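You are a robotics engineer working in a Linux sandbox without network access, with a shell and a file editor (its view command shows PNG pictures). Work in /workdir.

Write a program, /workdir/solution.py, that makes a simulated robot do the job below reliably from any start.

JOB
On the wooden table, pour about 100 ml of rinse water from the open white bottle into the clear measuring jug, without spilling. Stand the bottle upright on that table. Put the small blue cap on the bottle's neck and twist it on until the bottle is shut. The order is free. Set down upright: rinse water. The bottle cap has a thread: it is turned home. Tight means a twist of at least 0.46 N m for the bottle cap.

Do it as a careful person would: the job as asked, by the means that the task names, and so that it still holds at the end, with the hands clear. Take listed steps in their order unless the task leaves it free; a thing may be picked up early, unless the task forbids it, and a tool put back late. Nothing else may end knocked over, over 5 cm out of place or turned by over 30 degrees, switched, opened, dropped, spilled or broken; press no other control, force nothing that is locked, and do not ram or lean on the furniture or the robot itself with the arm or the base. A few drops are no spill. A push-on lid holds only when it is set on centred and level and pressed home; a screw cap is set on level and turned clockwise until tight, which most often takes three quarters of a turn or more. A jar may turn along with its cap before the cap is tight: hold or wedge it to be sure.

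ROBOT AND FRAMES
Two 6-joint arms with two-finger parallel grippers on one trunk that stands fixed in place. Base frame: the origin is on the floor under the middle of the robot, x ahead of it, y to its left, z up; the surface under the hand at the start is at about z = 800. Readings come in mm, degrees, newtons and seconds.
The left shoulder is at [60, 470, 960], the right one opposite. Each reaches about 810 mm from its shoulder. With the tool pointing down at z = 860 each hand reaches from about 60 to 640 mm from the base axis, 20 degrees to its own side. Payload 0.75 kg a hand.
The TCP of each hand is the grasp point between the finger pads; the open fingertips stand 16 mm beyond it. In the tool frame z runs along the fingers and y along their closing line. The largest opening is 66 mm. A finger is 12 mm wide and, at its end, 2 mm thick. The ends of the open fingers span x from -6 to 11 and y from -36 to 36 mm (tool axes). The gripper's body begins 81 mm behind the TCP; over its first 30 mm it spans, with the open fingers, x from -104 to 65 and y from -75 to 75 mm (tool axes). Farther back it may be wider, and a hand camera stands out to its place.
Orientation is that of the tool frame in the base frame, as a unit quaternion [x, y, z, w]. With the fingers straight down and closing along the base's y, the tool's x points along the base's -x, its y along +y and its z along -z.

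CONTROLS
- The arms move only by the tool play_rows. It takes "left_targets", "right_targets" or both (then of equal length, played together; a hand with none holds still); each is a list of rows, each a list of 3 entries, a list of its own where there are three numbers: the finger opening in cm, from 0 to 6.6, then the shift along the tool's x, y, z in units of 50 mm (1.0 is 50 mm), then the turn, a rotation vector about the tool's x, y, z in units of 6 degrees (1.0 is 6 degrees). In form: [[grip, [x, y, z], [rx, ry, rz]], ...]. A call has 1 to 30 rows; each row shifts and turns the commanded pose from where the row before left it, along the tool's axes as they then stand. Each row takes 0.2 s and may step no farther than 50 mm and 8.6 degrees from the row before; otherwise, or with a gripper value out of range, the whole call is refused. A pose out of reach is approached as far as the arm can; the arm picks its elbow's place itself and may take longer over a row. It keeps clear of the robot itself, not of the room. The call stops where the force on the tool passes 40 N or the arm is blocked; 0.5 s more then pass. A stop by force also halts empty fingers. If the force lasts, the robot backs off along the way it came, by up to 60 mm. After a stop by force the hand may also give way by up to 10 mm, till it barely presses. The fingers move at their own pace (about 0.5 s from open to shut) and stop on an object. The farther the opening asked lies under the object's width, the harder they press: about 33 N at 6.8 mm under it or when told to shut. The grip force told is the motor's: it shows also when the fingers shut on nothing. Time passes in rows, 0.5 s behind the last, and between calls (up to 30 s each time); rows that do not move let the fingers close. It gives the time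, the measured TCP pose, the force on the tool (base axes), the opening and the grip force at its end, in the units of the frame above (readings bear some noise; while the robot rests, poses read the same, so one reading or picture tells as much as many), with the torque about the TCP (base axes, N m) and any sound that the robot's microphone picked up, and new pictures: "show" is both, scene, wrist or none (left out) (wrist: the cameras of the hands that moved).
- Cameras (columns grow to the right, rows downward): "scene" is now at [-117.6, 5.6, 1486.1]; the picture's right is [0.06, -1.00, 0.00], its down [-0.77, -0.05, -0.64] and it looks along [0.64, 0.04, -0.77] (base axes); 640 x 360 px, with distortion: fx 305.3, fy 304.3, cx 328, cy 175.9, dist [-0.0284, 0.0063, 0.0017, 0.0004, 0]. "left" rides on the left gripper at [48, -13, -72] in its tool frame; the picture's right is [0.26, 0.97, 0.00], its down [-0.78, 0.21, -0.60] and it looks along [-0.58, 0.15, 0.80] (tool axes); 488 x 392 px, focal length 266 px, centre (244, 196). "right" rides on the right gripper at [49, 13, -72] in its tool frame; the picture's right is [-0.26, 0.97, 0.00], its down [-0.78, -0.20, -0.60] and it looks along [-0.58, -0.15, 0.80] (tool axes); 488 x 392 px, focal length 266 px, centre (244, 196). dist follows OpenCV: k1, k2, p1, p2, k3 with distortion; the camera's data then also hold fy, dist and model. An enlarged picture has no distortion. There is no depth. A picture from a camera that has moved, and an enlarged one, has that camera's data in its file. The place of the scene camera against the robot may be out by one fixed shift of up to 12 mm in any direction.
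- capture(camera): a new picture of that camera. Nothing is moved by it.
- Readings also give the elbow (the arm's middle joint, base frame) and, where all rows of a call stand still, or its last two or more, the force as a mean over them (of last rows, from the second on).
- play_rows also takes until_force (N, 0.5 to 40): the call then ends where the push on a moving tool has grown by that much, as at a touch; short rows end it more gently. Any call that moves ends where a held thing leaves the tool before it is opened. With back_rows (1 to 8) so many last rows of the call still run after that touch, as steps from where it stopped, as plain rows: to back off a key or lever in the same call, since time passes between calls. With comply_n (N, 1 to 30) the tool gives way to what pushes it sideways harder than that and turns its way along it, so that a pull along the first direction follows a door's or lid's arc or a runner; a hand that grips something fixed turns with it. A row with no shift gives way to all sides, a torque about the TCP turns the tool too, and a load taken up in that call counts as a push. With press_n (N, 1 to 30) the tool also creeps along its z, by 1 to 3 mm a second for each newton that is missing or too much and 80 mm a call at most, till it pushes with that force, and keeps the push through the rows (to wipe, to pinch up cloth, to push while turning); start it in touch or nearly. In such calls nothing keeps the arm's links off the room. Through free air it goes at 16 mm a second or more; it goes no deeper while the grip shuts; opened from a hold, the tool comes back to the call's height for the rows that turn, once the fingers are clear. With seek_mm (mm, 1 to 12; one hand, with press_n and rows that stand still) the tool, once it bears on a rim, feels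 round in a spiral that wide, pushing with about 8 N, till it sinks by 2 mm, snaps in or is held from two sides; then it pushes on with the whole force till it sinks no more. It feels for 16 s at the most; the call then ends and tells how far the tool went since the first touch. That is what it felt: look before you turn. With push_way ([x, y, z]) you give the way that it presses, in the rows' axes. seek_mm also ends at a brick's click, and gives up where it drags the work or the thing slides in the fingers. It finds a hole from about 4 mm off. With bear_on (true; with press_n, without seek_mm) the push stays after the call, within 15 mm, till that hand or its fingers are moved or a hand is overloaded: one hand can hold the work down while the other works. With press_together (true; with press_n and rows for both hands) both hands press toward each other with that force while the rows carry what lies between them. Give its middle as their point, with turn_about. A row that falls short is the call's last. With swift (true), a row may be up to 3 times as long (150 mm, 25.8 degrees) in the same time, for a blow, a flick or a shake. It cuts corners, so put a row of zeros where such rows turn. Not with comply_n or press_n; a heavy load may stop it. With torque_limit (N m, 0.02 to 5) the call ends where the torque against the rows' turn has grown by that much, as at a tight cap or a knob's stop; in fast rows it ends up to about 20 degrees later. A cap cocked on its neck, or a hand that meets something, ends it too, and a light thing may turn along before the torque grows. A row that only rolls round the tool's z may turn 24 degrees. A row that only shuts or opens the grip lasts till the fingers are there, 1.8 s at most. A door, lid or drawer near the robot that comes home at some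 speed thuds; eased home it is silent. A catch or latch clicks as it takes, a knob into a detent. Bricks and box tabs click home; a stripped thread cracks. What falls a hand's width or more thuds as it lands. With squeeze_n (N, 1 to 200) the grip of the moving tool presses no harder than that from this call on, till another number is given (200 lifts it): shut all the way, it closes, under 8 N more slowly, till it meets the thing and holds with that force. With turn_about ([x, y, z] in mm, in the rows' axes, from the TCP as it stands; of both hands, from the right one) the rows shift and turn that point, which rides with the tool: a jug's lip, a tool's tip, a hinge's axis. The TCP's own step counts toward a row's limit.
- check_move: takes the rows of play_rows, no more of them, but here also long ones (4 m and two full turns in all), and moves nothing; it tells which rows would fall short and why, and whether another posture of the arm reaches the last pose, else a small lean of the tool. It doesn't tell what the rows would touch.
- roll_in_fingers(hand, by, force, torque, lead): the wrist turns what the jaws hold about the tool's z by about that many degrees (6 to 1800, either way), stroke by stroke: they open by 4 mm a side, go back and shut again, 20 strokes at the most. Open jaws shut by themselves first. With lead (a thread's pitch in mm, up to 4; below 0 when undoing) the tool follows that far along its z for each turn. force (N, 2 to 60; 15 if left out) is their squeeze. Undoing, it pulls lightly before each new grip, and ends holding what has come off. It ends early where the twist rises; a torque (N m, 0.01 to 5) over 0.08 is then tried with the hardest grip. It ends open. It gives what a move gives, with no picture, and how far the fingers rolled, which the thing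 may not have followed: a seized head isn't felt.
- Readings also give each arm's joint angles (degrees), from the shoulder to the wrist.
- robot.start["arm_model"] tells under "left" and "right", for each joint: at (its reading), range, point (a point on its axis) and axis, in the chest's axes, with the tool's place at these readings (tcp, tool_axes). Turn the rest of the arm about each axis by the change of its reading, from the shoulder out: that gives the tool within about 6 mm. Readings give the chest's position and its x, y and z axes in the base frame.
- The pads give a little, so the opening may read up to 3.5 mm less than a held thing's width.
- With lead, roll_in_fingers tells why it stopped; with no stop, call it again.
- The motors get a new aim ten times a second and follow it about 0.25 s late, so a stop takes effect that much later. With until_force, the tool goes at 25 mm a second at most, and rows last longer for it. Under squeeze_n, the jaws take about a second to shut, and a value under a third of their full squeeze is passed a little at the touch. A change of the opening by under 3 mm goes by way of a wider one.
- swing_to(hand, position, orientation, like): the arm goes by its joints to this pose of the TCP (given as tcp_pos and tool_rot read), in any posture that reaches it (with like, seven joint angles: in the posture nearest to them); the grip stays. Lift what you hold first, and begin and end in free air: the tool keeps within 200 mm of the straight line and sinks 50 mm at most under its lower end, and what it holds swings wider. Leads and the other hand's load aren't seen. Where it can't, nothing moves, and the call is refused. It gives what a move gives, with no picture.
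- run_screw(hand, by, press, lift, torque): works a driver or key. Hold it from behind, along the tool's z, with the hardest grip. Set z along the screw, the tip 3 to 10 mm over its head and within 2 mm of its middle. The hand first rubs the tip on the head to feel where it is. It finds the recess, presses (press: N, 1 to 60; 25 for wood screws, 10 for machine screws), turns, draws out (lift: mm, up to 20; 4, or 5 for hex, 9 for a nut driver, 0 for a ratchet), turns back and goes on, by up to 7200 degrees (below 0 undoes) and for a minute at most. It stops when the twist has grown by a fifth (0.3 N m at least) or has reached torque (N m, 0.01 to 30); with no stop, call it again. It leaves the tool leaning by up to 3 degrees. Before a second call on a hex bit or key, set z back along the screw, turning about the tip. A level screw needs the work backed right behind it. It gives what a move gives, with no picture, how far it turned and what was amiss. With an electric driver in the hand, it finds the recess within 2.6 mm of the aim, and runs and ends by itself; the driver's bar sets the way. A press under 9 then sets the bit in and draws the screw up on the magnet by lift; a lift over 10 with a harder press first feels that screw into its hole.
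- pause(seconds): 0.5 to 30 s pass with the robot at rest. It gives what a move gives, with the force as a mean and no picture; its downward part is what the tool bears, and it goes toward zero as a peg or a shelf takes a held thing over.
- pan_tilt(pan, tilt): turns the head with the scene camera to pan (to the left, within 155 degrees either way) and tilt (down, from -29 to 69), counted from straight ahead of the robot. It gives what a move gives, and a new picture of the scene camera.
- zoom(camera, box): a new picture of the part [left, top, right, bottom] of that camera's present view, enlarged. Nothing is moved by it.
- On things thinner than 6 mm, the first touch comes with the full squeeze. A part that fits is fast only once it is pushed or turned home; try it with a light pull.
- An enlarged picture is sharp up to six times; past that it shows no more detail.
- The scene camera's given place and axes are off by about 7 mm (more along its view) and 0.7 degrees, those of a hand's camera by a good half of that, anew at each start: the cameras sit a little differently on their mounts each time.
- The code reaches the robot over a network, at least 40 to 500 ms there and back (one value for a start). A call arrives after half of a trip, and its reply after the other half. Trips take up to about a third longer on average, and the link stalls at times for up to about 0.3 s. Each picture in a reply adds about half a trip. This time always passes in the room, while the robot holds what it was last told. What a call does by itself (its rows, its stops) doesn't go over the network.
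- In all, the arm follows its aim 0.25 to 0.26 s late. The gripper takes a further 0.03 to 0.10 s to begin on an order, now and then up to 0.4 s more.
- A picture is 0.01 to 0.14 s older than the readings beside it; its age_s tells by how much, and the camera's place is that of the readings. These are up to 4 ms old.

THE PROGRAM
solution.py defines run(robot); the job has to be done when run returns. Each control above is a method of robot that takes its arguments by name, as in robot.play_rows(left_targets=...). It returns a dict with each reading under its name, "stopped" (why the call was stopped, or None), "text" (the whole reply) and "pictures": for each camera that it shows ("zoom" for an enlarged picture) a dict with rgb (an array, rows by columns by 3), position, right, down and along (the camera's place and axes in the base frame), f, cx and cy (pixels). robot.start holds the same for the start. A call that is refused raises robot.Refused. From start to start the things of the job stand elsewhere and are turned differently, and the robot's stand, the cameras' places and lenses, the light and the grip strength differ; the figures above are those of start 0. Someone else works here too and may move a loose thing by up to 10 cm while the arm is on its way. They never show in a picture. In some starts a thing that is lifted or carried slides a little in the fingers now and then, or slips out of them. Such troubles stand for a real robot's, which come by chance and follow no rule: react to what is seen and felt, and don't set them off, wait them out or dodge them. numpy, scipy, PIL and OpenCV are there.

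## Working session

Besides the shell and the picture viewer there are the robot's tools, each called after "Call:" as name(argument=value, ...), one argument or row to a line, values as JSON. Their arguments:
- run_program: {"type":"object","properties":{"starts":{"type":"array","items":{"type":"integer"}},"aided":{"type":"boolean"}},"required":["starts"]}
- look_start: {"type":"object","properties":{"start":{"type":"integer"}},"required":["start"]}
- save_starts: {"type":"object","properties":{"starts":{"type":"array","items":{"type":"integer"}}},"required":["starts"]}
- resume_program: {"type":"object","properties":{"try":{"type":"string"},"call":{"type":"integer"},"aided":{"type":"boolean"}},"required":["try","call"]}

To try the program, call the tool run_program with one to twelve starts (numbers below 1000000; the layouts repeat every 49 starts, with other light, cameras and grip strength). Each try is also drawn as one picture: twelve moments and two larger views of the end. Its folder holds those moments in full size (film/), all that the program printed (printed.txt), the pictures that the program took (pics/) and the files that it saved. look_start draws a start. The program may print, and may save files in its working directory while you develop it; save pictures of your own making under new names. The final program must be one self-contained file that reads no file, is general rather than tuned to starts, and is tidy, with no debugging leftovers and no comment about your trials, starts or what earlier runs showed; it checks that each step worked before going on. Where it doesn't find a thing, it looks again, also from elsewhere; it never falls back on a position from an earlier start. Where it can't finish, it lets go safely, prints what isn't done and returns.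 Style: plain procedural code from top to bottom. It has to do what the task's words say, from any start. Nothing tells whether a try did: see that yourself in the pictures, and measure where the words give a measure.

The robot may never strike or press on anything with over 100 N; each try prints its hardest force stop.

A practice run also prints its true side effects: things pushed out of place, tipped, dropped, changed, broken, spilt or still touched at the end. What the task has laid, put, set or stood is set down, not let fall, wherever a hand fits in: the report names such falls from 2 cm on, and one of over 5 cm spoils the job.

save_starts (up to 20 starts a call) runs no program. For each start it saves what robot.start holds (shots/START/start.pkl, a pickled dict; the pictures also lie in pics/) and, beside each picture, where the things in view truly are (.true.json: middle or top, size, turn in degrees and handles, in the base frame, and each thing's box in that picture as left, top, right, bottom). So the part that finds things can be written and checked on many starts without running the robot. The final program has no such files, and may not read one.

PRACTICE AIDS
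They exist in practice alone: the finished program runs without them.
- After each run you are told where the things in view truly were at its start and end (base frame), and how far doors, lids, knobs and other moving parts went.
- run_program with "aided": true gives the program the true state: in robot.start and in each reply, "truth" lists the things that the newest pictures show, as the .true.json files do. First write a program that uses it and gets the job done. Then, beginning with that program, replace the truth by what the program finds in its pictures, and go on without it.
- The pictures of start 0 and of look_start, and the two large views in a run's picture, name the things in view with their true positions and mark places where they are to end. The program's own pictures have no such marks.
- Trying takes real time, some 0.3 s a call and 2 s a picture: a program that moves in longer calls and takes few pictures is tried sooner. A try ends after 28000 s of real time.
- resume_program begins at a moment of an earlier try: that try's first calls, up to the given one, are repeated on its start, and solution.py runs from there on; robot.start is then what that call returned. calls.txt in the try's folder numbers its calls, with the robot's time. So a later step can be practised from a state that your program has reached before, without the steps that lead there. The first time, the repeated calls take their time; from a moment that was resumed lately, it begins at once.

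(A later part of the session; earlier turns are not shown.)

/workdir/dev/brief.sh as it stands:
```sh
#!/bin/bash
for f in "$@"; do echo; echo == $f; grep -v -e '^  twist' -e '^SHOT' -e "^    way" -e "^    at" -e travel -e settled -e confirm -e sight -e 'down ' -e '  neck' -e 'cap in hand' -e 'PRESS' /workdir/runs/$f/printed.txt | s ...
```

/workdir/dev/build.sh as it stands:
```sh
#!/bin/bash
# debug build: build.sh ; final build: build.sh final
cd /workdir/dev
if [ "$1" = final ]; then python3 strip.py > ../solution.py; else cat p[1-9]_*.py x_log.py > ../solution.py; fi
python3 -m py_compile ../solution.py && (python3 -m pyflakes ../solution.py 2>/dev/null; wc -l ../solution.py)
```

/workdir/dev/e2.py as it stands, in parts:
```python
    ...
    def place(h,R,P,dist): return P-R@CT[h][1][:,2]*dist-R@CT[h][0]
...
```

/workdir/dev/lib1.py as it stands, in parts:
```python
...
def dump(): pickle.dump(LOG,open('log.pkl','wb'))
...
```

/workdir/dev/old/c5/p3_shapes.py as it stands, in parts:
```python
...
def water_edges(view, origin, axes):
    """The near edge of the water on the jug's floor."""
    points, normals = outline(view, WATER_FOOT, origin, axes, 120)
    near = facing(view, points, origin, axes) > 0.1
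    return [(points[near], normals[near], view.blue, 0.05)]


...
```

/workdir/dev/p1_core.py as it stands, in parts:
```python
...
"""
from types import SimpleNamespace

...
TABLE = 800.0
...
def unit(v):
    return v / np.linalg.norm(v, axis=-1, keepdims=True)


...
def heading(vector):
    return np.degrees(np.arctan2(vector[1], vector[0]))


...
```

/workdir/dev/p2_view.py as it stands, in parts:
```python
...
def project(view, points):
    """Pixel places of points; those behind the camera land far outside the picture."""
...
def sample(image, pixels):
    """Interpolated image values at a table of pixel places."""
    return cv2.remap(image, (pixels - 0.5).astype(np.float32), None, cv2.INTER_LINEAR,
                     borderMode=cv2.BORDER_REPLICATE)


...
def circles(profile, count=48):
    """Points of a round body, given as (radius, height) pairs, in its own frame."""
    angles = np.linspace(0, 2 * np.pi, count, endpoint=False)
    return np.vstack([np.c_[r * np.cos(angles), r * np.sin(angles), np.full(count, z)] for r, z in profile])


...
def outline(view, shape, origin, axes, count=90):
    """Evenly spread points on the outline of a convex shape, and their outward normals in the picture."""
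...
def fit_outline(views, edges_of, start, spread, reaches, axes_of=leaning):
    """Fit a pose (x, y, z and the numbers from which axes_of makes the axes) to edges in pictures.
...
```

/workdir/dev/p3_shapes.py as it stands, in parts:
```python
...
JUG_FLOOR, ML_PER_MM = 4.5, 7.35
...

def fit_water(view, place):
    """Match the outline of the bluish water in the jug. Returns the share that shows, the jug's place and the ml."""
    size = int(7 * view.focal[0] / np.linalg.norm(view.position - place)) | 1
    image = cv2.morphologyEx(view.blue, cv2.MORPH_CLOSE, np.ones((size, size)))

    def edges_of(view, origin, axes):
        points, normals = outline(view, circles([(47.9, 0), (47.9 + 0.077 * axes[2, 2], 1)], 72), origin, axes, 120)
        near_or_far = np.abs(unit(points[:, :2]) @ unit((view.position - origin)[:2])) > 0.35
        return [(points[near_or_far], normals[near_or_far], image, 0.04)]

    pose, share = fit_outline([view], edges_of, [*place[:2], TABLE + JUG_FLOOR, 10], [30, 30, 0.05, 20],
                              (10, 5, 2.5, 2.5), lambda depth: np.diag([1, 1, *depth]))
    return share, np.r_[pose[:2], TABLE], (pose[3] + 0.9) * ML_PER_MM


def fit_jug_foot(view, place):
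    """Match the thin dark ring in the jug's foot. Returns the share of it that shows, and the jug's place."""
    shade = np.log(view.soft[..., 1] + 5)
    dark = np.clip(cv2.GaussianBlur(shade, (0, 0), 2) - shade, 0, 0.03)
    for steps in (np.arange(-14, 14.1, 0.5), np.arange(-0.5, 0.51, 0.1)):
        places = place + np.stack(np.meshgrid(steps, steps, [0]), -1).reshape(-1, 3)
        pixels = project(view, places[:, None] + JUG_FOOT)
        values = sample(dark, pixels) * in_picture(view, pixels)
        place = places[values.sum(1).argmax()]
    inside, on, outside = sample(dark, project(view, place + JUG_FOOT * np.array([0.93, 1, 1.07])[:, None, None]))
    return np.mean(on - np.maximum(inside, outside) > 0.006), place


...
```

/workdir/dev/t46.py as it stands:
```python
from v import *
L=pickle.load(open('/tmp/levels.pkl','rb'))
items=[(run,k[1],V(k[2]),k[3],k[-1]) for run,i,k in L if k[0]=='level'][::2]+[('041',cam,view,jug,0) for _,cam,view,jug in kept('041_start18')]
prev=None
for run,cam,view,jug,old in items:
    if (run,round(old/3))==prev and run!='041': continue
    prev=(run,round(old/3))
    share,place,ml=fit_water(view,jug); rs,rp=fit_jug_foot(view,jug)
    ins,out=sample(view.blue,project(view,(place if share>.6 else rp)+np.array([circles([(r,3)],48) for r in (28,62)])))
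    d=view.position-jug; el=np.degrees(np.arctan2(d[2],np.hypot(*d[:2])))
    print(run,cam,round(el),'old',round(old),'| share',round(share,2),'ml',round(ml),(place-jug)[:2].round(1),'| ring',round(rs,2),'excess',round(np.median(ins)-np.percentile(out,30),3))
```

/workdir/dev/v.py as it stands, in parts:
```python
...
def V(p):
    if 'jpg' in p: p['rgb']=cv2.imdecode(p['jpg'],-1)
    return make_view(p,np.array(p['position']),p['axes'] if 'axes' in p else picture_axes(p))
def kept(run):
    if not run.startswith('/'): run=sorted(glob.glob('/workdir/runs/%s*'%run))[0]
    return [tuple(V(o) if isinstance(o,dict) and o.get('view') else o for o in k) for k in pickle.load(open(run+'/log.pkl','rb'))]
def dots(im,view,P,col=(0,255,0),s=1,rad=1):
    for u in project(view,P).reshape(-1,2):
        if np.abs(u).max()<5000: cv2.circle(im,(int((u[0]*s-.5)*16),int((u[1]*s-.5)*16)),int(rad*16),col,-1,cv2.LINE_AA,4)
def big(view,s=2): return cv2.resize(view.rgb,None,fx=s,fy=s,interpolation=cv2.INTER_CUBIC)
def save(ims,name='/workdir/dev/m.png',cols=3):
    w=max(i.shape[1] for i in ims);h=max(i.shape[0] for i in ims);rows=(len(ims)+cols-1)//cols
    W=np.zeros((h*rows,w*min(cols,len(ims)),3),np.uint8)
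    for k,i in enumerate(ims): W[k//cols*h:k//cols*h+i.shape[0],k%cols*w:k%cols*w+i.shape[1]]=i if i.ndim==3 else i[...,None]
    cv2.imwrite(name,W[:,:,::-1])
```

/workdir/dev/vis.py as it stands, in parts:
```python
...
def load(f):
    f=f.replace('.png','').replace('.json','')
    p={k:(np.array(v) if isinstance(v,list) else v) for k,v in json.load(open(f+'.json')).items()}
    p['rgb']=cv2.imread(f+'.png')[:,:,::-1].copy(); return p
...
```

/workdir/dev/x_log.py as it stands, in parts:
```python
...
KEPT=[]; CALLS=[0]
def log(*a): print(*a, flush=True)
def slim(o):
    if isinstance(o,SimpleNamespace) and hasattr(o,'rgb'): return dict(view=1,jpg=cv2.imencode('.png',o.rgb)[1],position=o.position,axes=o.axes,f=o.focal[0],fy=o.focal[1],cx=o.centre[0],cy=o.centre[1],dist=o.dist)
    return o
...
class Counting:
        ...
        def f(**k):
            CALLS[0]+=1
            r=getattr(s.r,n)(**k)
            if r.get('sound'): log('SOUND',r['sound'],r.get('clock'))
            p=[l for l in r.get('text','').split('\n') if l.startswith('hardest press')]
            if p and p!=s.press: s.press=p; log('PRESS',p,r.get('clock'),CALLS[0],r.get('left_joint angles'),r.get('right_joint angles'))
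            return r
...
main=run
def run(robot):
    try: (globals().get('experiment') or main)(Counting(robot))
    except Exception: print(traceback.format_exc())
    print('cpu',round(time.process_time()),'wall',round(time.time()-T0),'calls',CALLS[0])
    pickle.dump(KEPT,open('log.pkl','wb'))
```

View /workdir/dev/m.png

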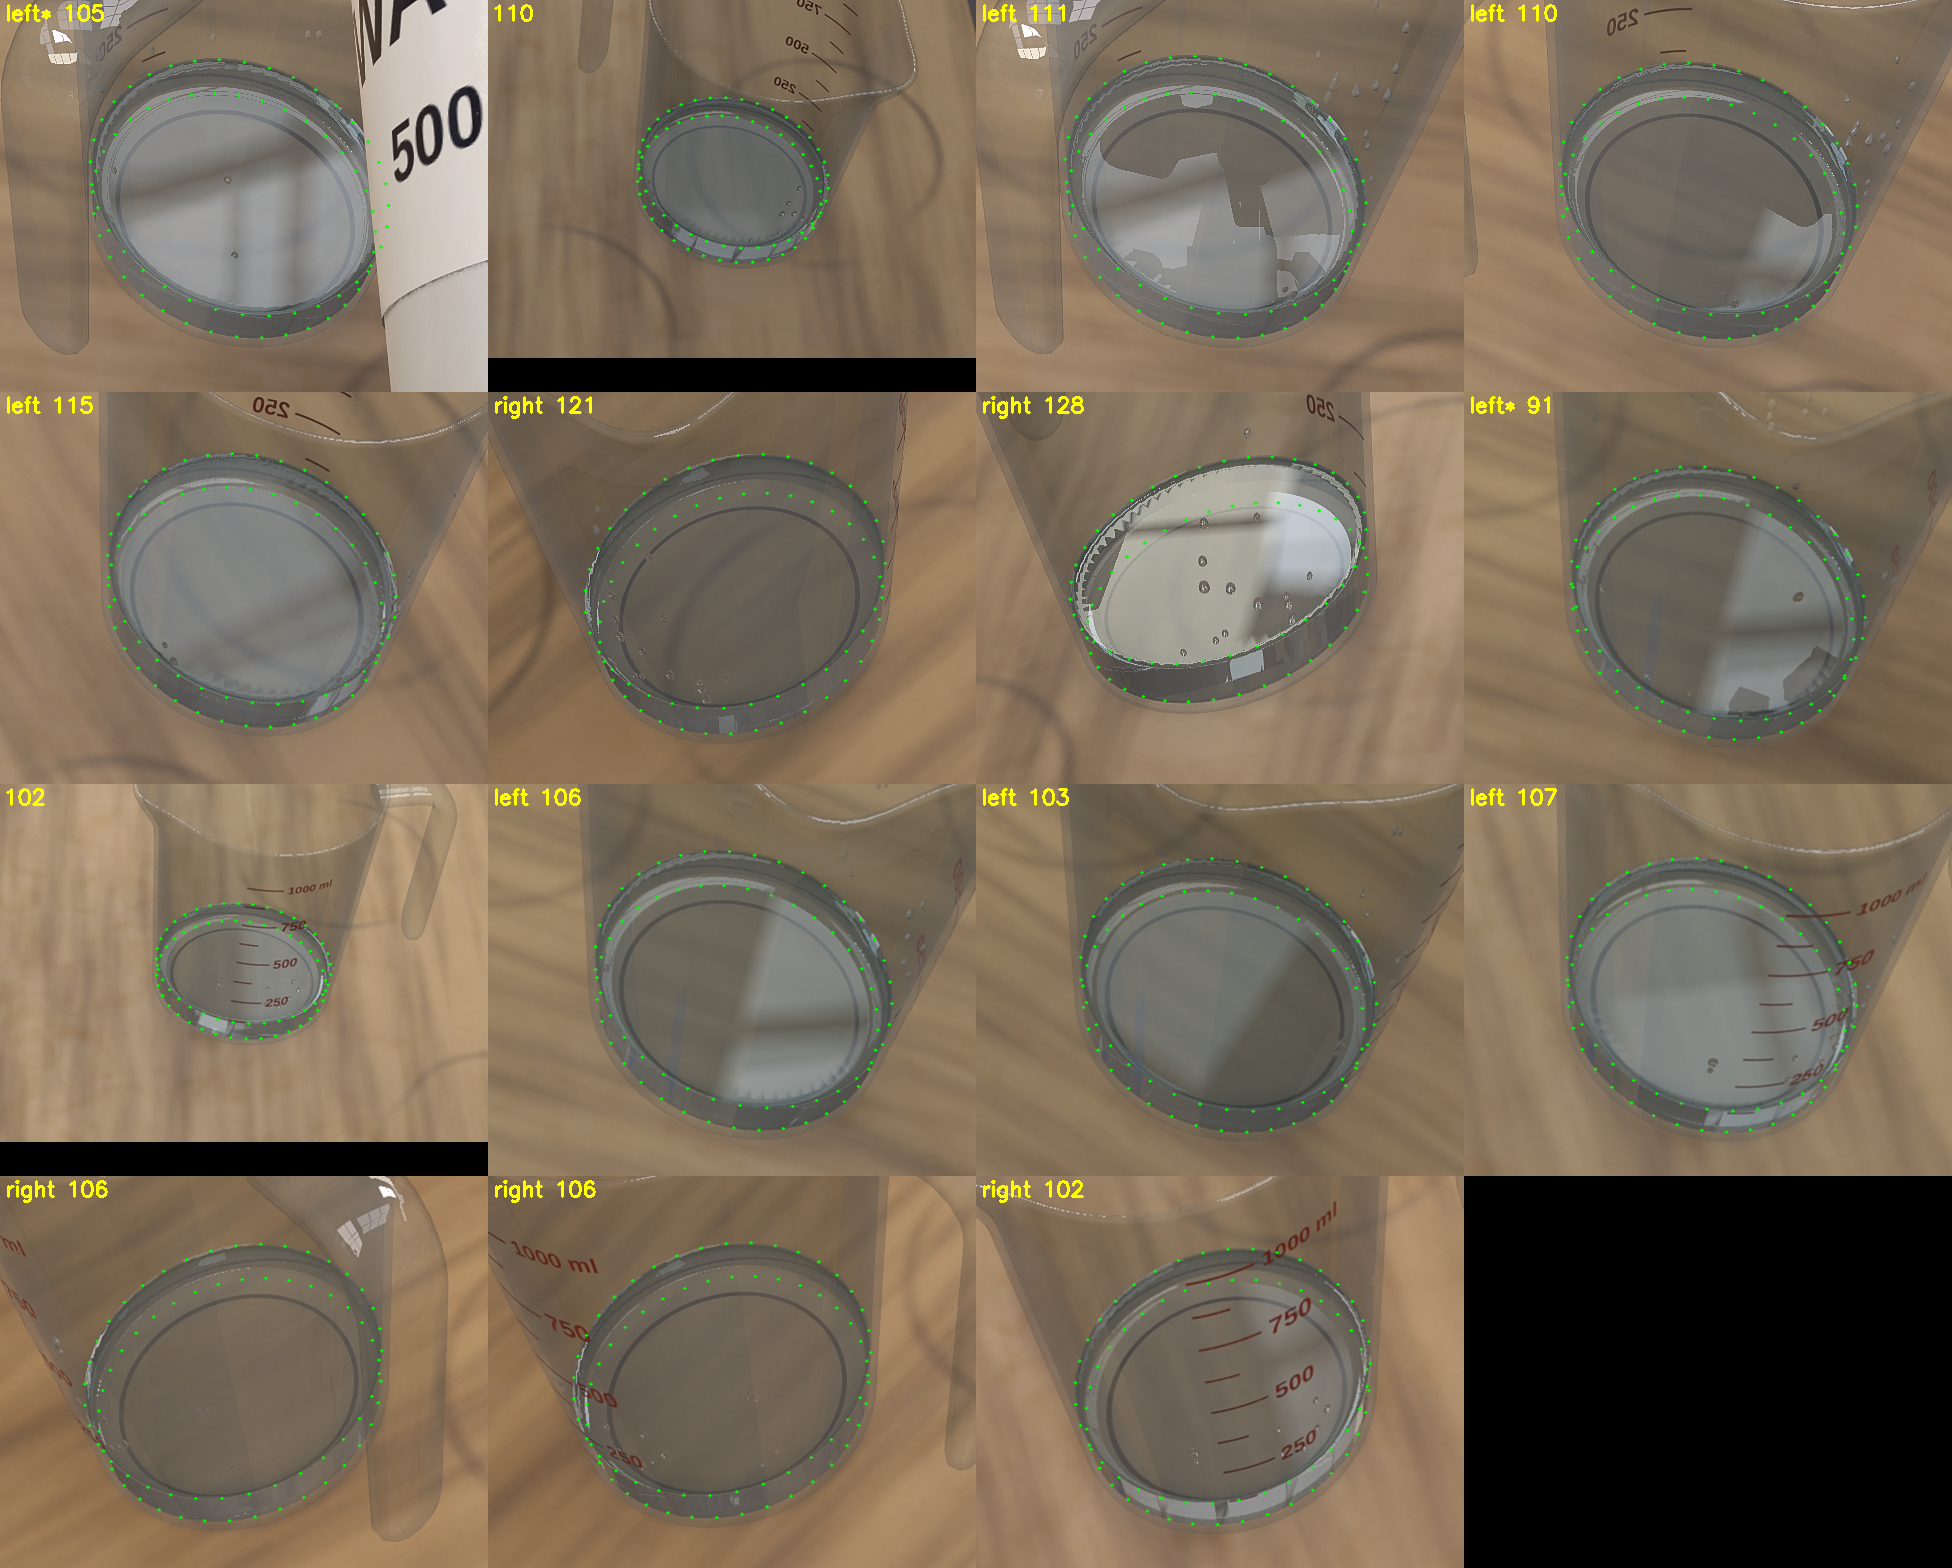

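```bash
cd /workdir/dev && cat > t48.py <<'E'
from v import *
for run in sys.argv[1:]:
    out=[]; wet=False
    for k in kept(run):
        if k[0]=='level': wet=True; out.append('%s:%.0f'%(k[1][0].upper(),fit_water(k[2],k[3])[2]))
        if wet and k[0]=='confirm' and k[1]=='jug':
            s,p,ml=fit_water(k[3],k[4]); out.append('%s%.0f(%.1f)'%(k[2][0],ml,s))
    print(run,*out)
E
python3 t48.py 040_start0 040_start1 040_start2 040_start7 040_start18 040_start34 037_start1 037_start2 037_start24 030_start3 030_start1 030_start34
```

```text
040_start0 L:66 L:66 s59(0.7) L:98 L:99 s94(0.6) r80(0.2) s136(0.3) l99(0.9) s31(0.0) r93(0.8) s59(0.3) r80(0.0) s93(0.6) r80(0.0) s167(0.3) l-24(0.2) l100(0.9) s100(0.0) r97(0.8) s75(0.3) r80(0.0) s94(0.9) s94(0.9) s94(0.9)
040_start1 L:60 L:59 s59(0.9) L:69 L:70 s71(0.9) L:89 L:89 s90(1.0) s90(0.9) s90(0.9) s90(0.9) s90(0.9) s90(1.0)
040_start2 L:36 L:36 s194(0.4) L:80 L:81 s204(0.4) L:105 L:105 s106(0.9) s77(0.4) s107(0.8)
040_start7 L:47 L:48 s42(0.7) L:82 L:82 s77(0.6) L:91 L:91 s88(0.8) s84(0.4) s91(0.3) s88(0.8)
040_start18 L:65 L:65 s59(0.6) L:112 L:112 s107(0.6) L:140 L:141 L:141 s140(0.9) s146(0.5) s139(0.3) s139(0.8)
040_start34 R:60 R:58 s18(0.9) R:101 R:101 s29(0.9) s29(0.9) s29(0.9) s29(0.9) s28(0.9) s28(0.9) s28(0.9) s91(0.3) l91(0.6) s90(0.8) l94(0.7) r131(0.4) s28(0.9)
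037_start1 L:38 L:38 s9(0.4) L:48 L:48 s47(1.0) L:67 L:67 s66(0.9) L:76 L:77 s77(0.9) L:80 L:80 s80(1.0) s80(1.0) s96(0.1) s51(0.3) s48(0.0) l79(1.0) s79(0.9) s80(1.0) s100(0.1) s116(0.2) s43(0.3) s57(0.0) l80(1.0) s79(0.9) L:108 L:109 s106(1.0) s107(1.0) s106(0.9)
037_start2 L:24 L:24 s33(0.6) L:60 L:59 s65(0.6) L:88 L:88 s90(0.9) s90(0.9) s90(0.9) s90(0.9) s86(0.4) s180(0.2) s90(0.9)Traceback (most recent call last):
  File "/workdir/dev/t48.py", line 4, in <module>
    for k in kept(run):
             ~~~~^^^^^
  File "/workdir/dev/v.py", line 9, in kept
    return [tuple(V(o) if isinstance(o,dict) and o.get('view') else o for o in k) for k in pickle.load(open(run+'/log.pkl','rb'))]
                                                                                                       ~~~~^^^^^^^^^^^^^^^^^^^^^
FileNotFoundError: [Errno 2] No such file or directory: '/workdir/runs/037_start24/log.pkl'
```

```bash
cd /workdir/dev && cat > t49.py <<'E'
from v import *
ims=[]; wet=False; n=0
for k in kept('040_start34'):
    if k[0]=='level': wet=True
    if wet and k[0]=='confirm' and k[1]=='jug' and k[2]=='scene':
        n+=1
        if n in (2,10):
            view=k[3]; s,p,ml=fit_water(view,k[4]); dep=ml/7.35-.9; print(s,p,k[4],ml)
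            im=big(view); dots(im,view,p+circles([(47.9,4.5),(47.9+.077*dep,4.5+dep)],36),s=2)
            b=view.blue; lo,hi=np.percentile(b,[2,99]); bb=np.clip((b-lo)/(hi-lo)*255,0,255).astype(np.uint8)
            ims+=[im[60:660,300:1000],cv2.resize(bb,None,fx=2,fy=2)[60:660,300:1000]]
save(ims,cols=2)
E
python3 t49.py
```

```text
0.9175257731958762 [699.76013547 137.02403158 800.        ] [692.4723456  135.95653629 800.        ] 28.79872521475163
0.8043478260869565 [688.24332898 135.34859068 800.        ] [687.15320992 134.87414071 800.        ] 89.59449477112727
```

View /workdir/dev/m.png

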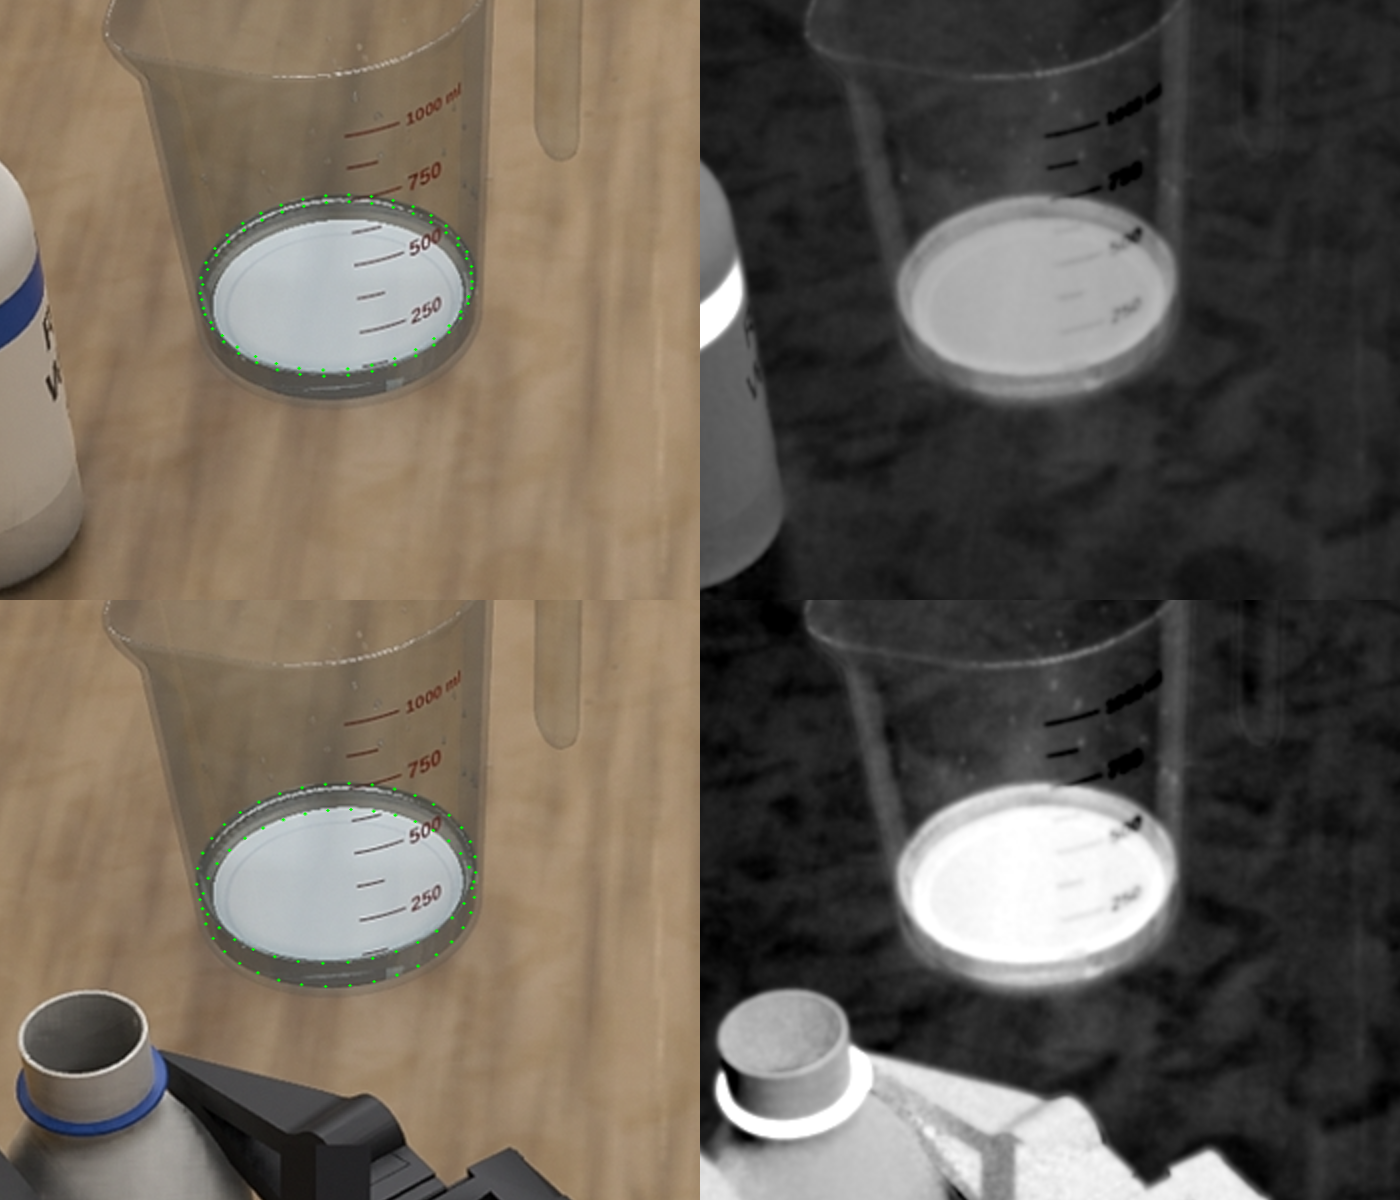

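```bash
cd /workdir/dev && python3 - <<'E'
p='p3_shapes.py'; s=open(p).read()
i=s.index('def fit_water'); j=s.index('def fit_jug_foot')
s=s[:i]+'''def water_edges(image, view, origin, axes):
    """The near edge of the water's foot and the far edge of its surface; the axes stretch a unit depth."""
    points, normals = outline(view, circles([(47.9, 0), (47.9 + 0.077 * axes[2, 2], 1)], 72), origin, axes, 120)
    near_or_far = np.abs(unit(points[:, :2]) @ unit((view.position - origin)[:2])) > 0.35
    return [(points[near_or_far], normals[near_or_far], image, 0.04)]


def fit_water(view, place):
    """Match the outline of the bluish water in the jug. Returns the share that shows, the jug's place and the ml."""
    size = int(7 * view.focal[0] / np.linalg.norm(view.position - place)) | 1
    blue = cv2.morphologyEx(view.blue, cv2.MORPH_CLOSE, np.ones((size, size)))
    without_glare = np.minimum(blue, np.float32(np.percentile(blue, 20) + 0.1))
    pose = [*place[:2], TABLE + JUG_FLOOR, 10]
    for image, reaches in ((without_glare, (10, 5)), (blue, (2.5, 2.5))):
        pose, share = fit_outline([view], partial(water_edges, image), pose, [30, 30, 0.05, 20], reaches,
                                  lambda depth: np.diag([1, 1, *depth]))
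    return share, np.r_[pose[:2], TABLE], (pose[3] + 0.5) * ML_PER_MM


'''+s[j:]
open(p,'w').write(s)
p='p1_core.py'; s=open(p).read()
s=s.replace("from types import SimpleNamespace","from functools import partial\nfrom types import SimpleNamespace")
open(p,'w').write(s)
E
python3 t48.py 040_start0 040_start1 040_start2 040_start7 040_start18 040_start34 037_start1 037_start2 037_start0 030_start3 030_start1 030_start34 030_start24; python3 t47.py | cut -d'|' -f1 | awk '{printf "%s:%s ",$2,$NF}'
```

```text
040_start0 L:89 L:89 s91(0.3) L:121 L:122 s91(0.6) r77(0.2) s213(0.3) l97(0.9) s71(0.0) r90(0.8) s112(0.2) r77(0.0) s91(0.6) r77(0.0) s162(0.3) l-13(0.2) l96(0.9) s77(0.0) r93(0.8) s71(0.3) r77(0.0) s91(0.9) s91(0.9) s91(0.8)
040_start1 L:57 L:81 s56(0.9) L:66 L:67 s68(0.9) L:86 L:86 s87(0.9) s87(0.9) s87(0.9) s87(0.9) s87(0.9) s87(1.0)
040_start2 L:33 L:33 s206(0.4) L:77 L:78 s77(0.4) L:102 L:103 s101(0.7) s75(0.4) s104(0.9)
040_start7 L:70 L:70 s39(0.7) L:104 L:105 s99(0.3) L:113 L:113 s85(0.8) s96(0.4) s130(0.3) s85(0.7)
040_start18 L:63 L:62 s56(0.6) L:110 L:109 s104(0.6) L:138 L:138 L:138 s137(0.9) s82(0.5) s117(0.2) s136(0.8)
040_start34 R:81 R:79 s43(0.7) R:122 R:122 s87(0.8) s86(0.8) s87(0.9) s87(0.8) s87(0.8) s87(0.8) s87(0.8) s66(0.3) l89(0.6) s87(0.8) l92(0.7) r66(0.4) s87(0.8)
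037_start1 L:35 L:35 s38(0.5) L:70 L:71 s43(0.9) L:90 L:91 s63(0.9) L:100 L:100 s74(0.9) L:103 L:103 s76(1.0) s77(1.0) s46(0.1) s50(0.4) s5(0.2) l77(1.0) s76(0.9) s77(1.0) s40(0.1) s69(0.1) s193(0.3) s-0(0.1) l77(1.0) s76(0.9) L:132 L:133 s104(1.0) s104(1.0) s103(0.9)
037_start2 L:21 L:21 s30(0.6) L:57 L:56 s63(0.6) L:85 L:85 s119(0.5) s127(0.5) s116(0.5) s85(0.6) s82(0.4) s159(0.2) s87(0.9)
037_start0 L:74 L:72 s43(0.9) L:92 L:90 s60(0.9) L:78 L:104 s72(0.9) L:103 L:104 s73(0.9) L:104 L:103 s100(0.5) L:104 L:105 s108(0.5) L:103 L:104 s73(0.9) L:104 L:104 s102(0.5) L:103 L:104 s101(0.5) L:104 L:104 s73(0.9)
030_start3 L:38 L:38 s12(0.4) l38(0.6) L:103 L:103 s79(0.6) l102(0.6) L:103 L:103 s79(0.6) l103(0.6) L:107 L:107 s85(0.6) l108(0.6) L:111 L:111 s88(0.9) s113(0.4) s-9(0.3) s88(0.8)
030_start1 L:28 L:28 s24(0.3) l28(0.7) L:76 L:76 s50(0.7) L:104 L:105 s77(0.7) L:118 L:118 s94(0.9) s94(0.6) s94(0.9) s94(0.6) s94(0.9) s94(0.6) s94(0.9) s94(0.6) s94(0.9) s94(0.6) s94(0.9) s94(0.6) s94(0.9) s95(0.6) s94(1.0) s93(0.6) s94(1.0) s91(0.6) s94(0.9) s96(0.6)
030_start34 R:46 R:48 s10(1.0) R:95 R:95 s67(0.9) R:107 R:107 s79(0.9) R:120 R:120 s90(0.8) s90(0.4) l95(0.9) s90(0.6) l77(0.0) s90(0.6) s77(0.2) s91(0.7) s90(0.6) s90(0.7) s143(0.2) s90(0.8) s135(0.3) s91(0.7) s91(0.5) s90(0.8) s139(0.3) s90(0.7) s90(0.6) s90(0.7) s79(0.4) l77(0.0) r100(0.4) s77(0.2) s87(0.3) s153(0.3) s153(0.3) s15(0.3) s90(0.8) s102(0.4) l77(0.0) r96(0.3) s77(0.2) s146(0.3) s149(0.3) s146(0.3) s9(0.3) s90(0.7) s103(0.3) l77(0.0) r98(0.5) s77(0.2) s103(0.3) s102(0.3) s176(0.3) s76(0.2) s90(0.8) s116(0.3)
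030_start24 L:32 L:30 s35(0.3) l30(0.4) L:83 L:84 s88(0.6) L:85 L:84 s87(0.7) L:84 L:84 s88(0.6) L:96 L:96 s99(0.9) s99(0.9) s99(0.9) s98(0.9) s99(0.9) s99(0.9) s99(0.9) s98(0.9) s99(0.9) s98(0.9) s99(0.9) s99(0.9) s99(0.9) s98(0.9) s98(0.9) s99(0.9) s99(0.9) s99(0.9) s99(0.9) s99(0.9)
left*:103 scene:105 left:108 left:107 left:140 right:142 right:125 left*:113 scene:99 left:103 left:100 left:104 right:127 right:104 right:99 left*:138 scene:135 left:132 left:136 left:135 left:137 left:137 right:148 right:143 right:145 right:143 right:147 
```

```bash
cd /workdir/dev && cat > t50.py <<'E'
from v import *
def fit0(view,place):
    size = int(7 * view.focal[0] / np.linalg.norm(view.position - place)) | 1
    blue = cv2.morphologyEx(view.blue, cv2.MORPH_CLOSE, np.ones((size, size)))
    pose,share=fit_outline([view], partial(water_edges, blue), [*place[:2], TABLE + JUG_FLOOR, 10], [30, 30, 0.05, 20], (10,5,2.5,2.5),lambda depth: np.diag([1, 1, *depth]))
    return pose,share,blue
S=[]
for d in sorted(glob.glob('/workdir/runs/0[34]*_start*')):
    if not os.path.exists(d+'/log.pkl'): continue
    run=os.path.basename(d); wet=False; best={}; ml=None
    for k in kept(d):
        if k[0]=='level':
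            pose,share,_=fit0(k[2],k[3]); ml=pose[3]*7.35
            wet=share>.55 and ml>42
            if wet: S.append((run,k[1],k[2],k[3],ml))
        if k[0]=='x' and run>'041': S.append((run,k[1],k[2],k[3],{'041':137,'044':108,'045':98}[run[:3]]))
        if wet and k[0]=='confirm' and k[1]=='jug' and fit0(k[3],k[4])[1]>.55: S.append((run,k[2],k[3],k[4],ml))
T=[];seen=set()
for s in S:
    key=(s[0],s[1],round(s[4]/12),tuple((s[2].position/60).round()))
    if key not in seen: seen.add(key); T.append(s)
pickle.dump([(a,b,slim(c),d,e) for a,b,c,d,e in T],open('/workdir/dev/wet.pkl','wb')); print(len(T))
seen=set()
for run,cam,view,jug,ml in T:
    pose,share,blue=fit0(view,jug)
    if abs(pose[3]*7.35-ml)>15 or ml<75 or (run,cam) in seen: continue
    seen.add((run,cam))
    w=np.percentile(blue,20); out=[]
    for side,z,r in ((1,0,47.9),(-1,pose[3],47.9+.077*pose[3])):
        a=np.radians(heading(side*(view.position-jug))+np.linspace(-50,50,31)); U=np.c_[np.cos(a),np.sin(a),0*a]
        offs=np.array([-14,-6,-3,-1.5,1.5,3,6]) if side==1 else np.array([-5,-1.5,1.5,5])
        P=pose[:3]+Z*z+U[None]*(r+offs)[:,None,None]
        out.append((np.median(sample(blue,project(view,P)),1)-w)*100)
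    print(run,cam,round(w,2),out[0].round().astype(int),out[1].round().astype(int))
E
python3 t50.py
```

```text
Traceback (most recent call last):
  File "/workdir/dev/t50.py", line 16, in <module>
    if k[0]=='x' and run>'041': S.append((run,k[1],k[2],k[3],{'041':137,'044':108,'045':98}[run[:3]]))
                                                             ~~~~~~~~~~~~~~~~~~~~~~~~~~~~~~^^^^^^^^^
KeyError: '042'
```

```bash
cd /workdir/dev && sed -i "s/if k\[0\]=='x' and run>'041'/if k[0]=='x' and run[:3] in ('041','044','045')/" t50.py && python3 t50.py
```

```text
94
030_start1 left -0.21 [18 19 18 18  8  7  3] [19 18  5  4]
030_start1 scene -0.14 [20 18 17 16  9  7  4] [17 15  7  4]
030_start24 left -0.22 [20 19 18 17  7  6  4] [17 14  5  3]
030_start24 scene -0.19 [17 18 17 16  7  5  3] [17 17 13 17]
030_start3 left -0.25 [21 18 18 17  8  7  3] [17 17  7  6]
030_start3 scene -0.21 [ 4 20 20 17  6  5  2] [19 17  8  7]
030_start34 right -0.26 [18 21 20 19  9  8  1] [19 18  9  8]
030_start34 left -0.23 [13 18 17 15  5  4  1] [16 17  4  3]
037_start1 left -0.19 [19 16 15 15  7  6  1] [18 18  4  2]
037_start1 scene -0.14 [19 16 15 14  7  6  3] [18 16  6  4]
037_start2 left -0.16 [16 15 13 12  3  2 -2] [15 15  3  1]
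037_start2 scene -0.19 [19 22 22 20  7  6  3] [19 20  6  5]
040_start0 left -0.23 [16 17 17 16  7  6  1] [17 19  4  3]
040_start0 scene -0.25 [18 18 18 17  9  7  4] [18 16  6  4]
040_start0 right -0.27 [16 18 17 15  6  4  0] [17 17  3  3]
040_start1 left -0.18 [16 18 17 16  6  5  0] [17 18  2  2]
040_start1 scene -0.14 [19 18 17 16  8  6  3] [17 16  6  3]
040_start18 left -0.25 [18 16 14 13  5  5  2] [16 14  1  1]
040_start18 scene -0.25 [19 16 14 13  7  5  3] [ 7 13  4  3]
040_start2 left -0.16 [17 15 14 14  3  2 -2] [16 17  2  1]
040_start2 scene -0.18 [19 23 22 21  8  6  3] [19 20  7  6]
040_start34 right -0.24 [14 17 16 16  6  4 -1] [18 18  6  6]
040_start34 left -0.3 [22 22 21 20 11 10  6] [1 1 1 1]
040_start7 left -0.19 [17 19 17 17  7  5  1] [18 19  5  4]
040_start7 scene -0.19 [15 17 16 15  9  7  4] [16 15  6  4]
041_start18 scene -0.26 [21 18 17 16  7  5  3] [16 16  6  3]
041_start18 left -0.25 [19 13 13 12  4  3  1] [15 17  3  2]
041_start18 right -0.27 [16 17 17 16  6  4  0] [18 18  6  6]
044_start2 scene -0.18 [19 22 22 20  7  6  2] [19 19  6  5]
044_start2 left -0.18 [19 16 16 16  5  3  0] [17 18  3  3]
044_start2 right -0.22 [15 20 20 19  8  6  1] [20 21  7  6]
045_start7 scene -0.19 [17 17 17 16  8  6  3] [16 16  5  3]
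045_start7 left -0.19 [17 18 17 17  6  5  1] [17 18  4  3]
045_start7 right -0.25 [14 20 20 19  7  5  0] [20 19  7  6]
```

```bash
cd /workdir/dev && sed -i 's/    without_glare = np.minimum(blue, np.float32(np.percentile(blue, 20) + 0.1))/    # Glare on the surface and the faint foot of the jug itself have edges too, which would mislead the coarse search.\n    plain = np.clip(blue - float(np.percentile(blue, 20)), 0.05, 0.17)/; s/((without_glare, (10, 5))/((plain, (10, 5))/' p3_shapes.py && cat > t51.py <<'E'
from v import *
T=pickle.load(open('/workdir/dev/wet.pkl','rb')); rng=np.random.default_rng(0); bad=0;n=0; errs=[]
for run,cam,view,jug,ml in T:
    view=V(view); R=[fit_water(view,jug+(np.r_[rng.uniform(-7,7,2),0] if k else 0)) for k in range(5)]
    ok=[r[2] for r in R if r[0]>.5]; n+=5; b=sum(abs(m-ml-3)>15 for m in ok); bad+=b; errs+=[m-ml for m in ok]
    if b or len(ok)<4: print(run,cam,round(ml),['%.0f(%.2f)'%(r[2],r[0]) for r in R])
print(bad,n,np.percentile(errs,[5,25,50,75,95]).round(1))
E
python3 t51.py
```

```text
030_start34 scene 92 ['25(0.90)', '26(0.91)', '26(0.91)', '26(0.88)', '26(0.91)']
040_start18 left 134 ['137(0.89)', '137(0.92)', '45(0.60)', '138(0.92)', '137(0.90)']
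040_start34 scene 95 ['87(0.80)', '87(0.78)', '87(0.80)', '26(0.93)', '26(0.93)']
041_start18 left 137 ['137(0.89)', '46(0.59)', '137(0.91)', '137(0.90)', '46(0.52)']
10 470 [-4.9 -0.2  3.6  3.9  9.9]
```

```bash
cd /workdir/dev && cat > t52.py <<'E'
from v import *
T=pickle.load(open('/workdir/dev/wet.pkl','rb'))
for run,cam,view,jug,ml in T:
    if (run,cam) not in (('030_start34','scene'),('040_start34','scene'),('040_start18','left')) or ml<85: continue
    view=V(view); s,p,m=fit_water(view,jug)
    size = int(7 * view.focal[0] / np.linalg.norm(view.position - jug)) | 1
    blue = cv2.morphologyEx(view.blue, cv2.MORPH_CLOSE, np.ones((size, size))); w=np.percentile(blue,20)
    a=np.radians(heading((view.position-jug))+np.linspace(-50,50,31)); U=np.c_[np.cos(a),np.sin(a),0*a]; u=U[15]
    offs=np.arange(-26,22,1.5); P=p+Z*4.5+U[None]*47.9+offs[:,None,None]*u
    print(run,cam,round(m),(p-jug).round(1),round(view.focal[0]/np.linalg.norm(view.position-jug),2)); 
    for im in (view.blue,blue): print(((np.median(sample(im,project(view,P)),1)-w)*100).round().astype(int))
E
python3 t52.py
```

```text
030_start34 scene 25 [3.1 0.7 0. ] 1.4
[21 21 21 21 21 21 21 21 21 21 22 22 22 22 23 23 22 19 16 14 13 13 13 13 13 13  9  7  6  4  3  2]
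[21 21 21 21 21 21 21 21 21 21 22 22 22 22 23 23 22 20 16 14 14 14 14 13 13 13  9  7  6  5  3  3]
040_start18 left 110 [-6.7  3.1  0. ] 2.72
[16 16 17 17 18 18 18 16 15 15 15 14 14 15 14 13 12 11  6  4  4  3  2  1  1  1  1  1  1  1  0  0]
[17 17 17 17 18 19 18 18 18 18 18 17 17 16 15 14 13 11  7  5  5  3  2  2  2  2  2  1  1  1  1  1]
040_start18 left 137 [-7.6  1.9  0. ] 2.69
[17 18 18 16 11 11 10 10 11 11 12 12 13 15 16 16 15 12  7  5  5  3  2  2  2  2  1  1  1  0  1  0]
[17 18 18 18 15 14 14 14 14 14 14 15 15 17 17 17 15 12  7  5  5  3  2  2  2  2  1  1  1  1  1  1]
040_start34 scene 87 [-4.2 -0.7  0. ] 1.4
[21 21 21 21 22 22 22 23 22 20 16 14 13 13 14 15 15 12  9  7  5  4  3  2  2  2  2  2  2  2  2  2]
[21 21 21 21 22 22 23 23 22 20 17 16 16 16 16 16 15 12  9  7  5  4  3  2  2  2  2  2  2  2  2  2]
```

```bash
cd /workdir/dev && for cfg in "0.0 0.1 4.5" "0.04 0.11 4.5" "0.06 0.125 4" "0.07 0.125 3"; do set -- $cfg; python3 - "$@" <<'E'
import re,sys
p='p3_shapes.py'; s=open(p).read()
s=re.sub(r"20\)\), [0-9.]+, [0-9.]+\)","20)), %s, %s)"%tuple(sys.argv[1:3]),s)
s=re.sub(r"\(blue, \([0-9., ]+\)\)","(blue, (%s, 2.5))"%sys.argv[3],s)
open(p,'w').write(s)
E
echo == $cfg; python3 t51.py; done
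```

```text
== 0.0 0.1 4.5
040_start34 scene 52 ['16(0.95)', '16(0.92)', '16(0.93)', '16(0.93)', '16(0.94)']
5 470 [-3.9  0.1  3.6  4.  10.1]
== 0.04 0.11 4.5
040_start34 scene 52 ['16(0.93)', '16(0.93)', '16(0.94)', '16(0.95)', '16(0.94)']
5 470 [-4.1 -0.1  3.6  3.9  9.9]
== 0.06 0.125 4
0 470 [-4.  -0.2  3.6  3.9 10. ]
== 0.07 0.125 3
040_start34 left 95 ['116(0.35)', '117(0.37)', '116(0.36)', '117(0.39)', '117(0.34)']
0 470 [-2.9 -0.   3.6  3.9 10. ]
```

```bash
cd /workdir/dev && python3 - <<'E'
import re
p='p3_shapes.py'; s=open(p).read()
s=re.sub(r"20\)\), [0-9.]+, [0-9.]+\)","20)), 0.06, 0.125)",s)
s=re.sub(r"\(blue, \([0-9., ]+\)\)","(blue, (4, 2.5))",s)
open(p,'w').write(s)
p='x_log.py'; s=open(p).read()
s=s.replace("def log(*a): print(*a, flush=True)","LOGF=[None]\ndef log(*a): print(*a, flush=True, file=LOGF[0])")
s=s.replace("def run(robot):\n    try:","def run(robot):\n    if 'experiment' not in globals(): LOGF[0]=open('log.txt','w')\n    try:")
open(p,'w').write(s)
p='brief.sh'; s=open(p).read()
s=s.replace("/workdir/runs/$f/printed.txt","-h /workdir/runs/$f/log.txt /workdir/runs/$f/printed.txt -s")
open(p,'w').write(s)
E
sed -n '/^def water_edges/,/^def fit_jug_foot/p' p3_shapes.py; python3 t46.py | awk '$5<35{printf "%s %s el%s old%s sh%s ml%s ring%s\n", $1,$2,$3,$5,$8,$10,$(NF-2)}'; ./build.sh
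```

```text
def water_edges(image, view, origin, axes):
    """The near edge of the water's foot and the far edge of its surface; the axes stretch a unit depth."""
    points, normals = outline(view, circles([(47.9, 0), (47.9 + 0.077 * axes[2, 2], 1)], 72), origin, axes, 120)
    near_or_far = np.abs(unit(points[:, :2]) @ unit((view.position - origin)[:2])) > 0.35
    return [(points[near_or_far], normals[near_or_far], image, 0.04)]


def fit_water(view, place):
    """Match the outline of the bluish water in the jug. Returns the share that shows, the jug's place and the ml."""
    size = int(7 * view.focal[0] / np.linalg.norm(view.position - place)) | 1
    blue = cv2.morphologyEx(view.blue, cv2.MORPH_CLOSE, np.ones((size, size)))
    # Glare on the surface and the faint foot of the jug itself have edges too, which would mislead the coarse search.
    plain = np.clip(blue - float(np.percentile(blue, 20)), 0.06, 0.125)
    pose = [*place[:2], TABLE + JUG_FLOOR, 10]
    for image, reaches in ((plain, (10, 5)), (blue, (4, 2.5))):
        pose, share = fit_outline([view], partial(water_edges, image), pose, [30, 30, 0.05, 20], reaches,
                                  lambda depth: np.diag([1, 1, *depth]))
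    return share, np.r_[pose[:2], TABLE], (pose[3] + 0.5) * ML_PER_MM


def fit_jug_foot(view, place):
030_start1 left el35 old10 sh0.58 ml10 ring0.97
030_start24 left el28 old9 sh0.51 ml9 ring0.76
030_start3 left el34 old16 sh0.39 ml2 ring0.97
030_start34 right el38 old31 sh0.97 ml23 ring0.94
034_start3 left el29 old16 sh0.46 ml34 ring0.32
034_start3 left el29 old17 sh0.46 ml4 ring0.29
036_start3 scene el49 old12 sh0.32 ml18 ring0.99
037_start1 left el42 old11 sh0.62 ml33 ring0.99
037_start2 left el50 old31 sh0.68 ml21 ring0.49
041 scene el44 old0 sh0.89 ml136 ring0.65
041 left el50 old0 sh0.9 ml132 ring0.68
041 left el50 old0 sh0.84 ml136 ring0.75
041 left el50 old0 sh0.9 ml135 ring0.69
041 left el38 old0 sh0.92 ml137 ring0.64
041 left el52 old0 sh0.85 ml137 ring0.85
041 right el50 old0 sh0.93 ml148 ring0.72
041 right el50 old0 sh0.89 ml144 ring0.75
041 right el50 old0 sh0.9 ml145 ring0.76
041 right el50 old0 sh0.74 ml143 ring0.6
041 right el51 old0 sh0.92 ml147 ring0.78
1783 ../solution.py
```

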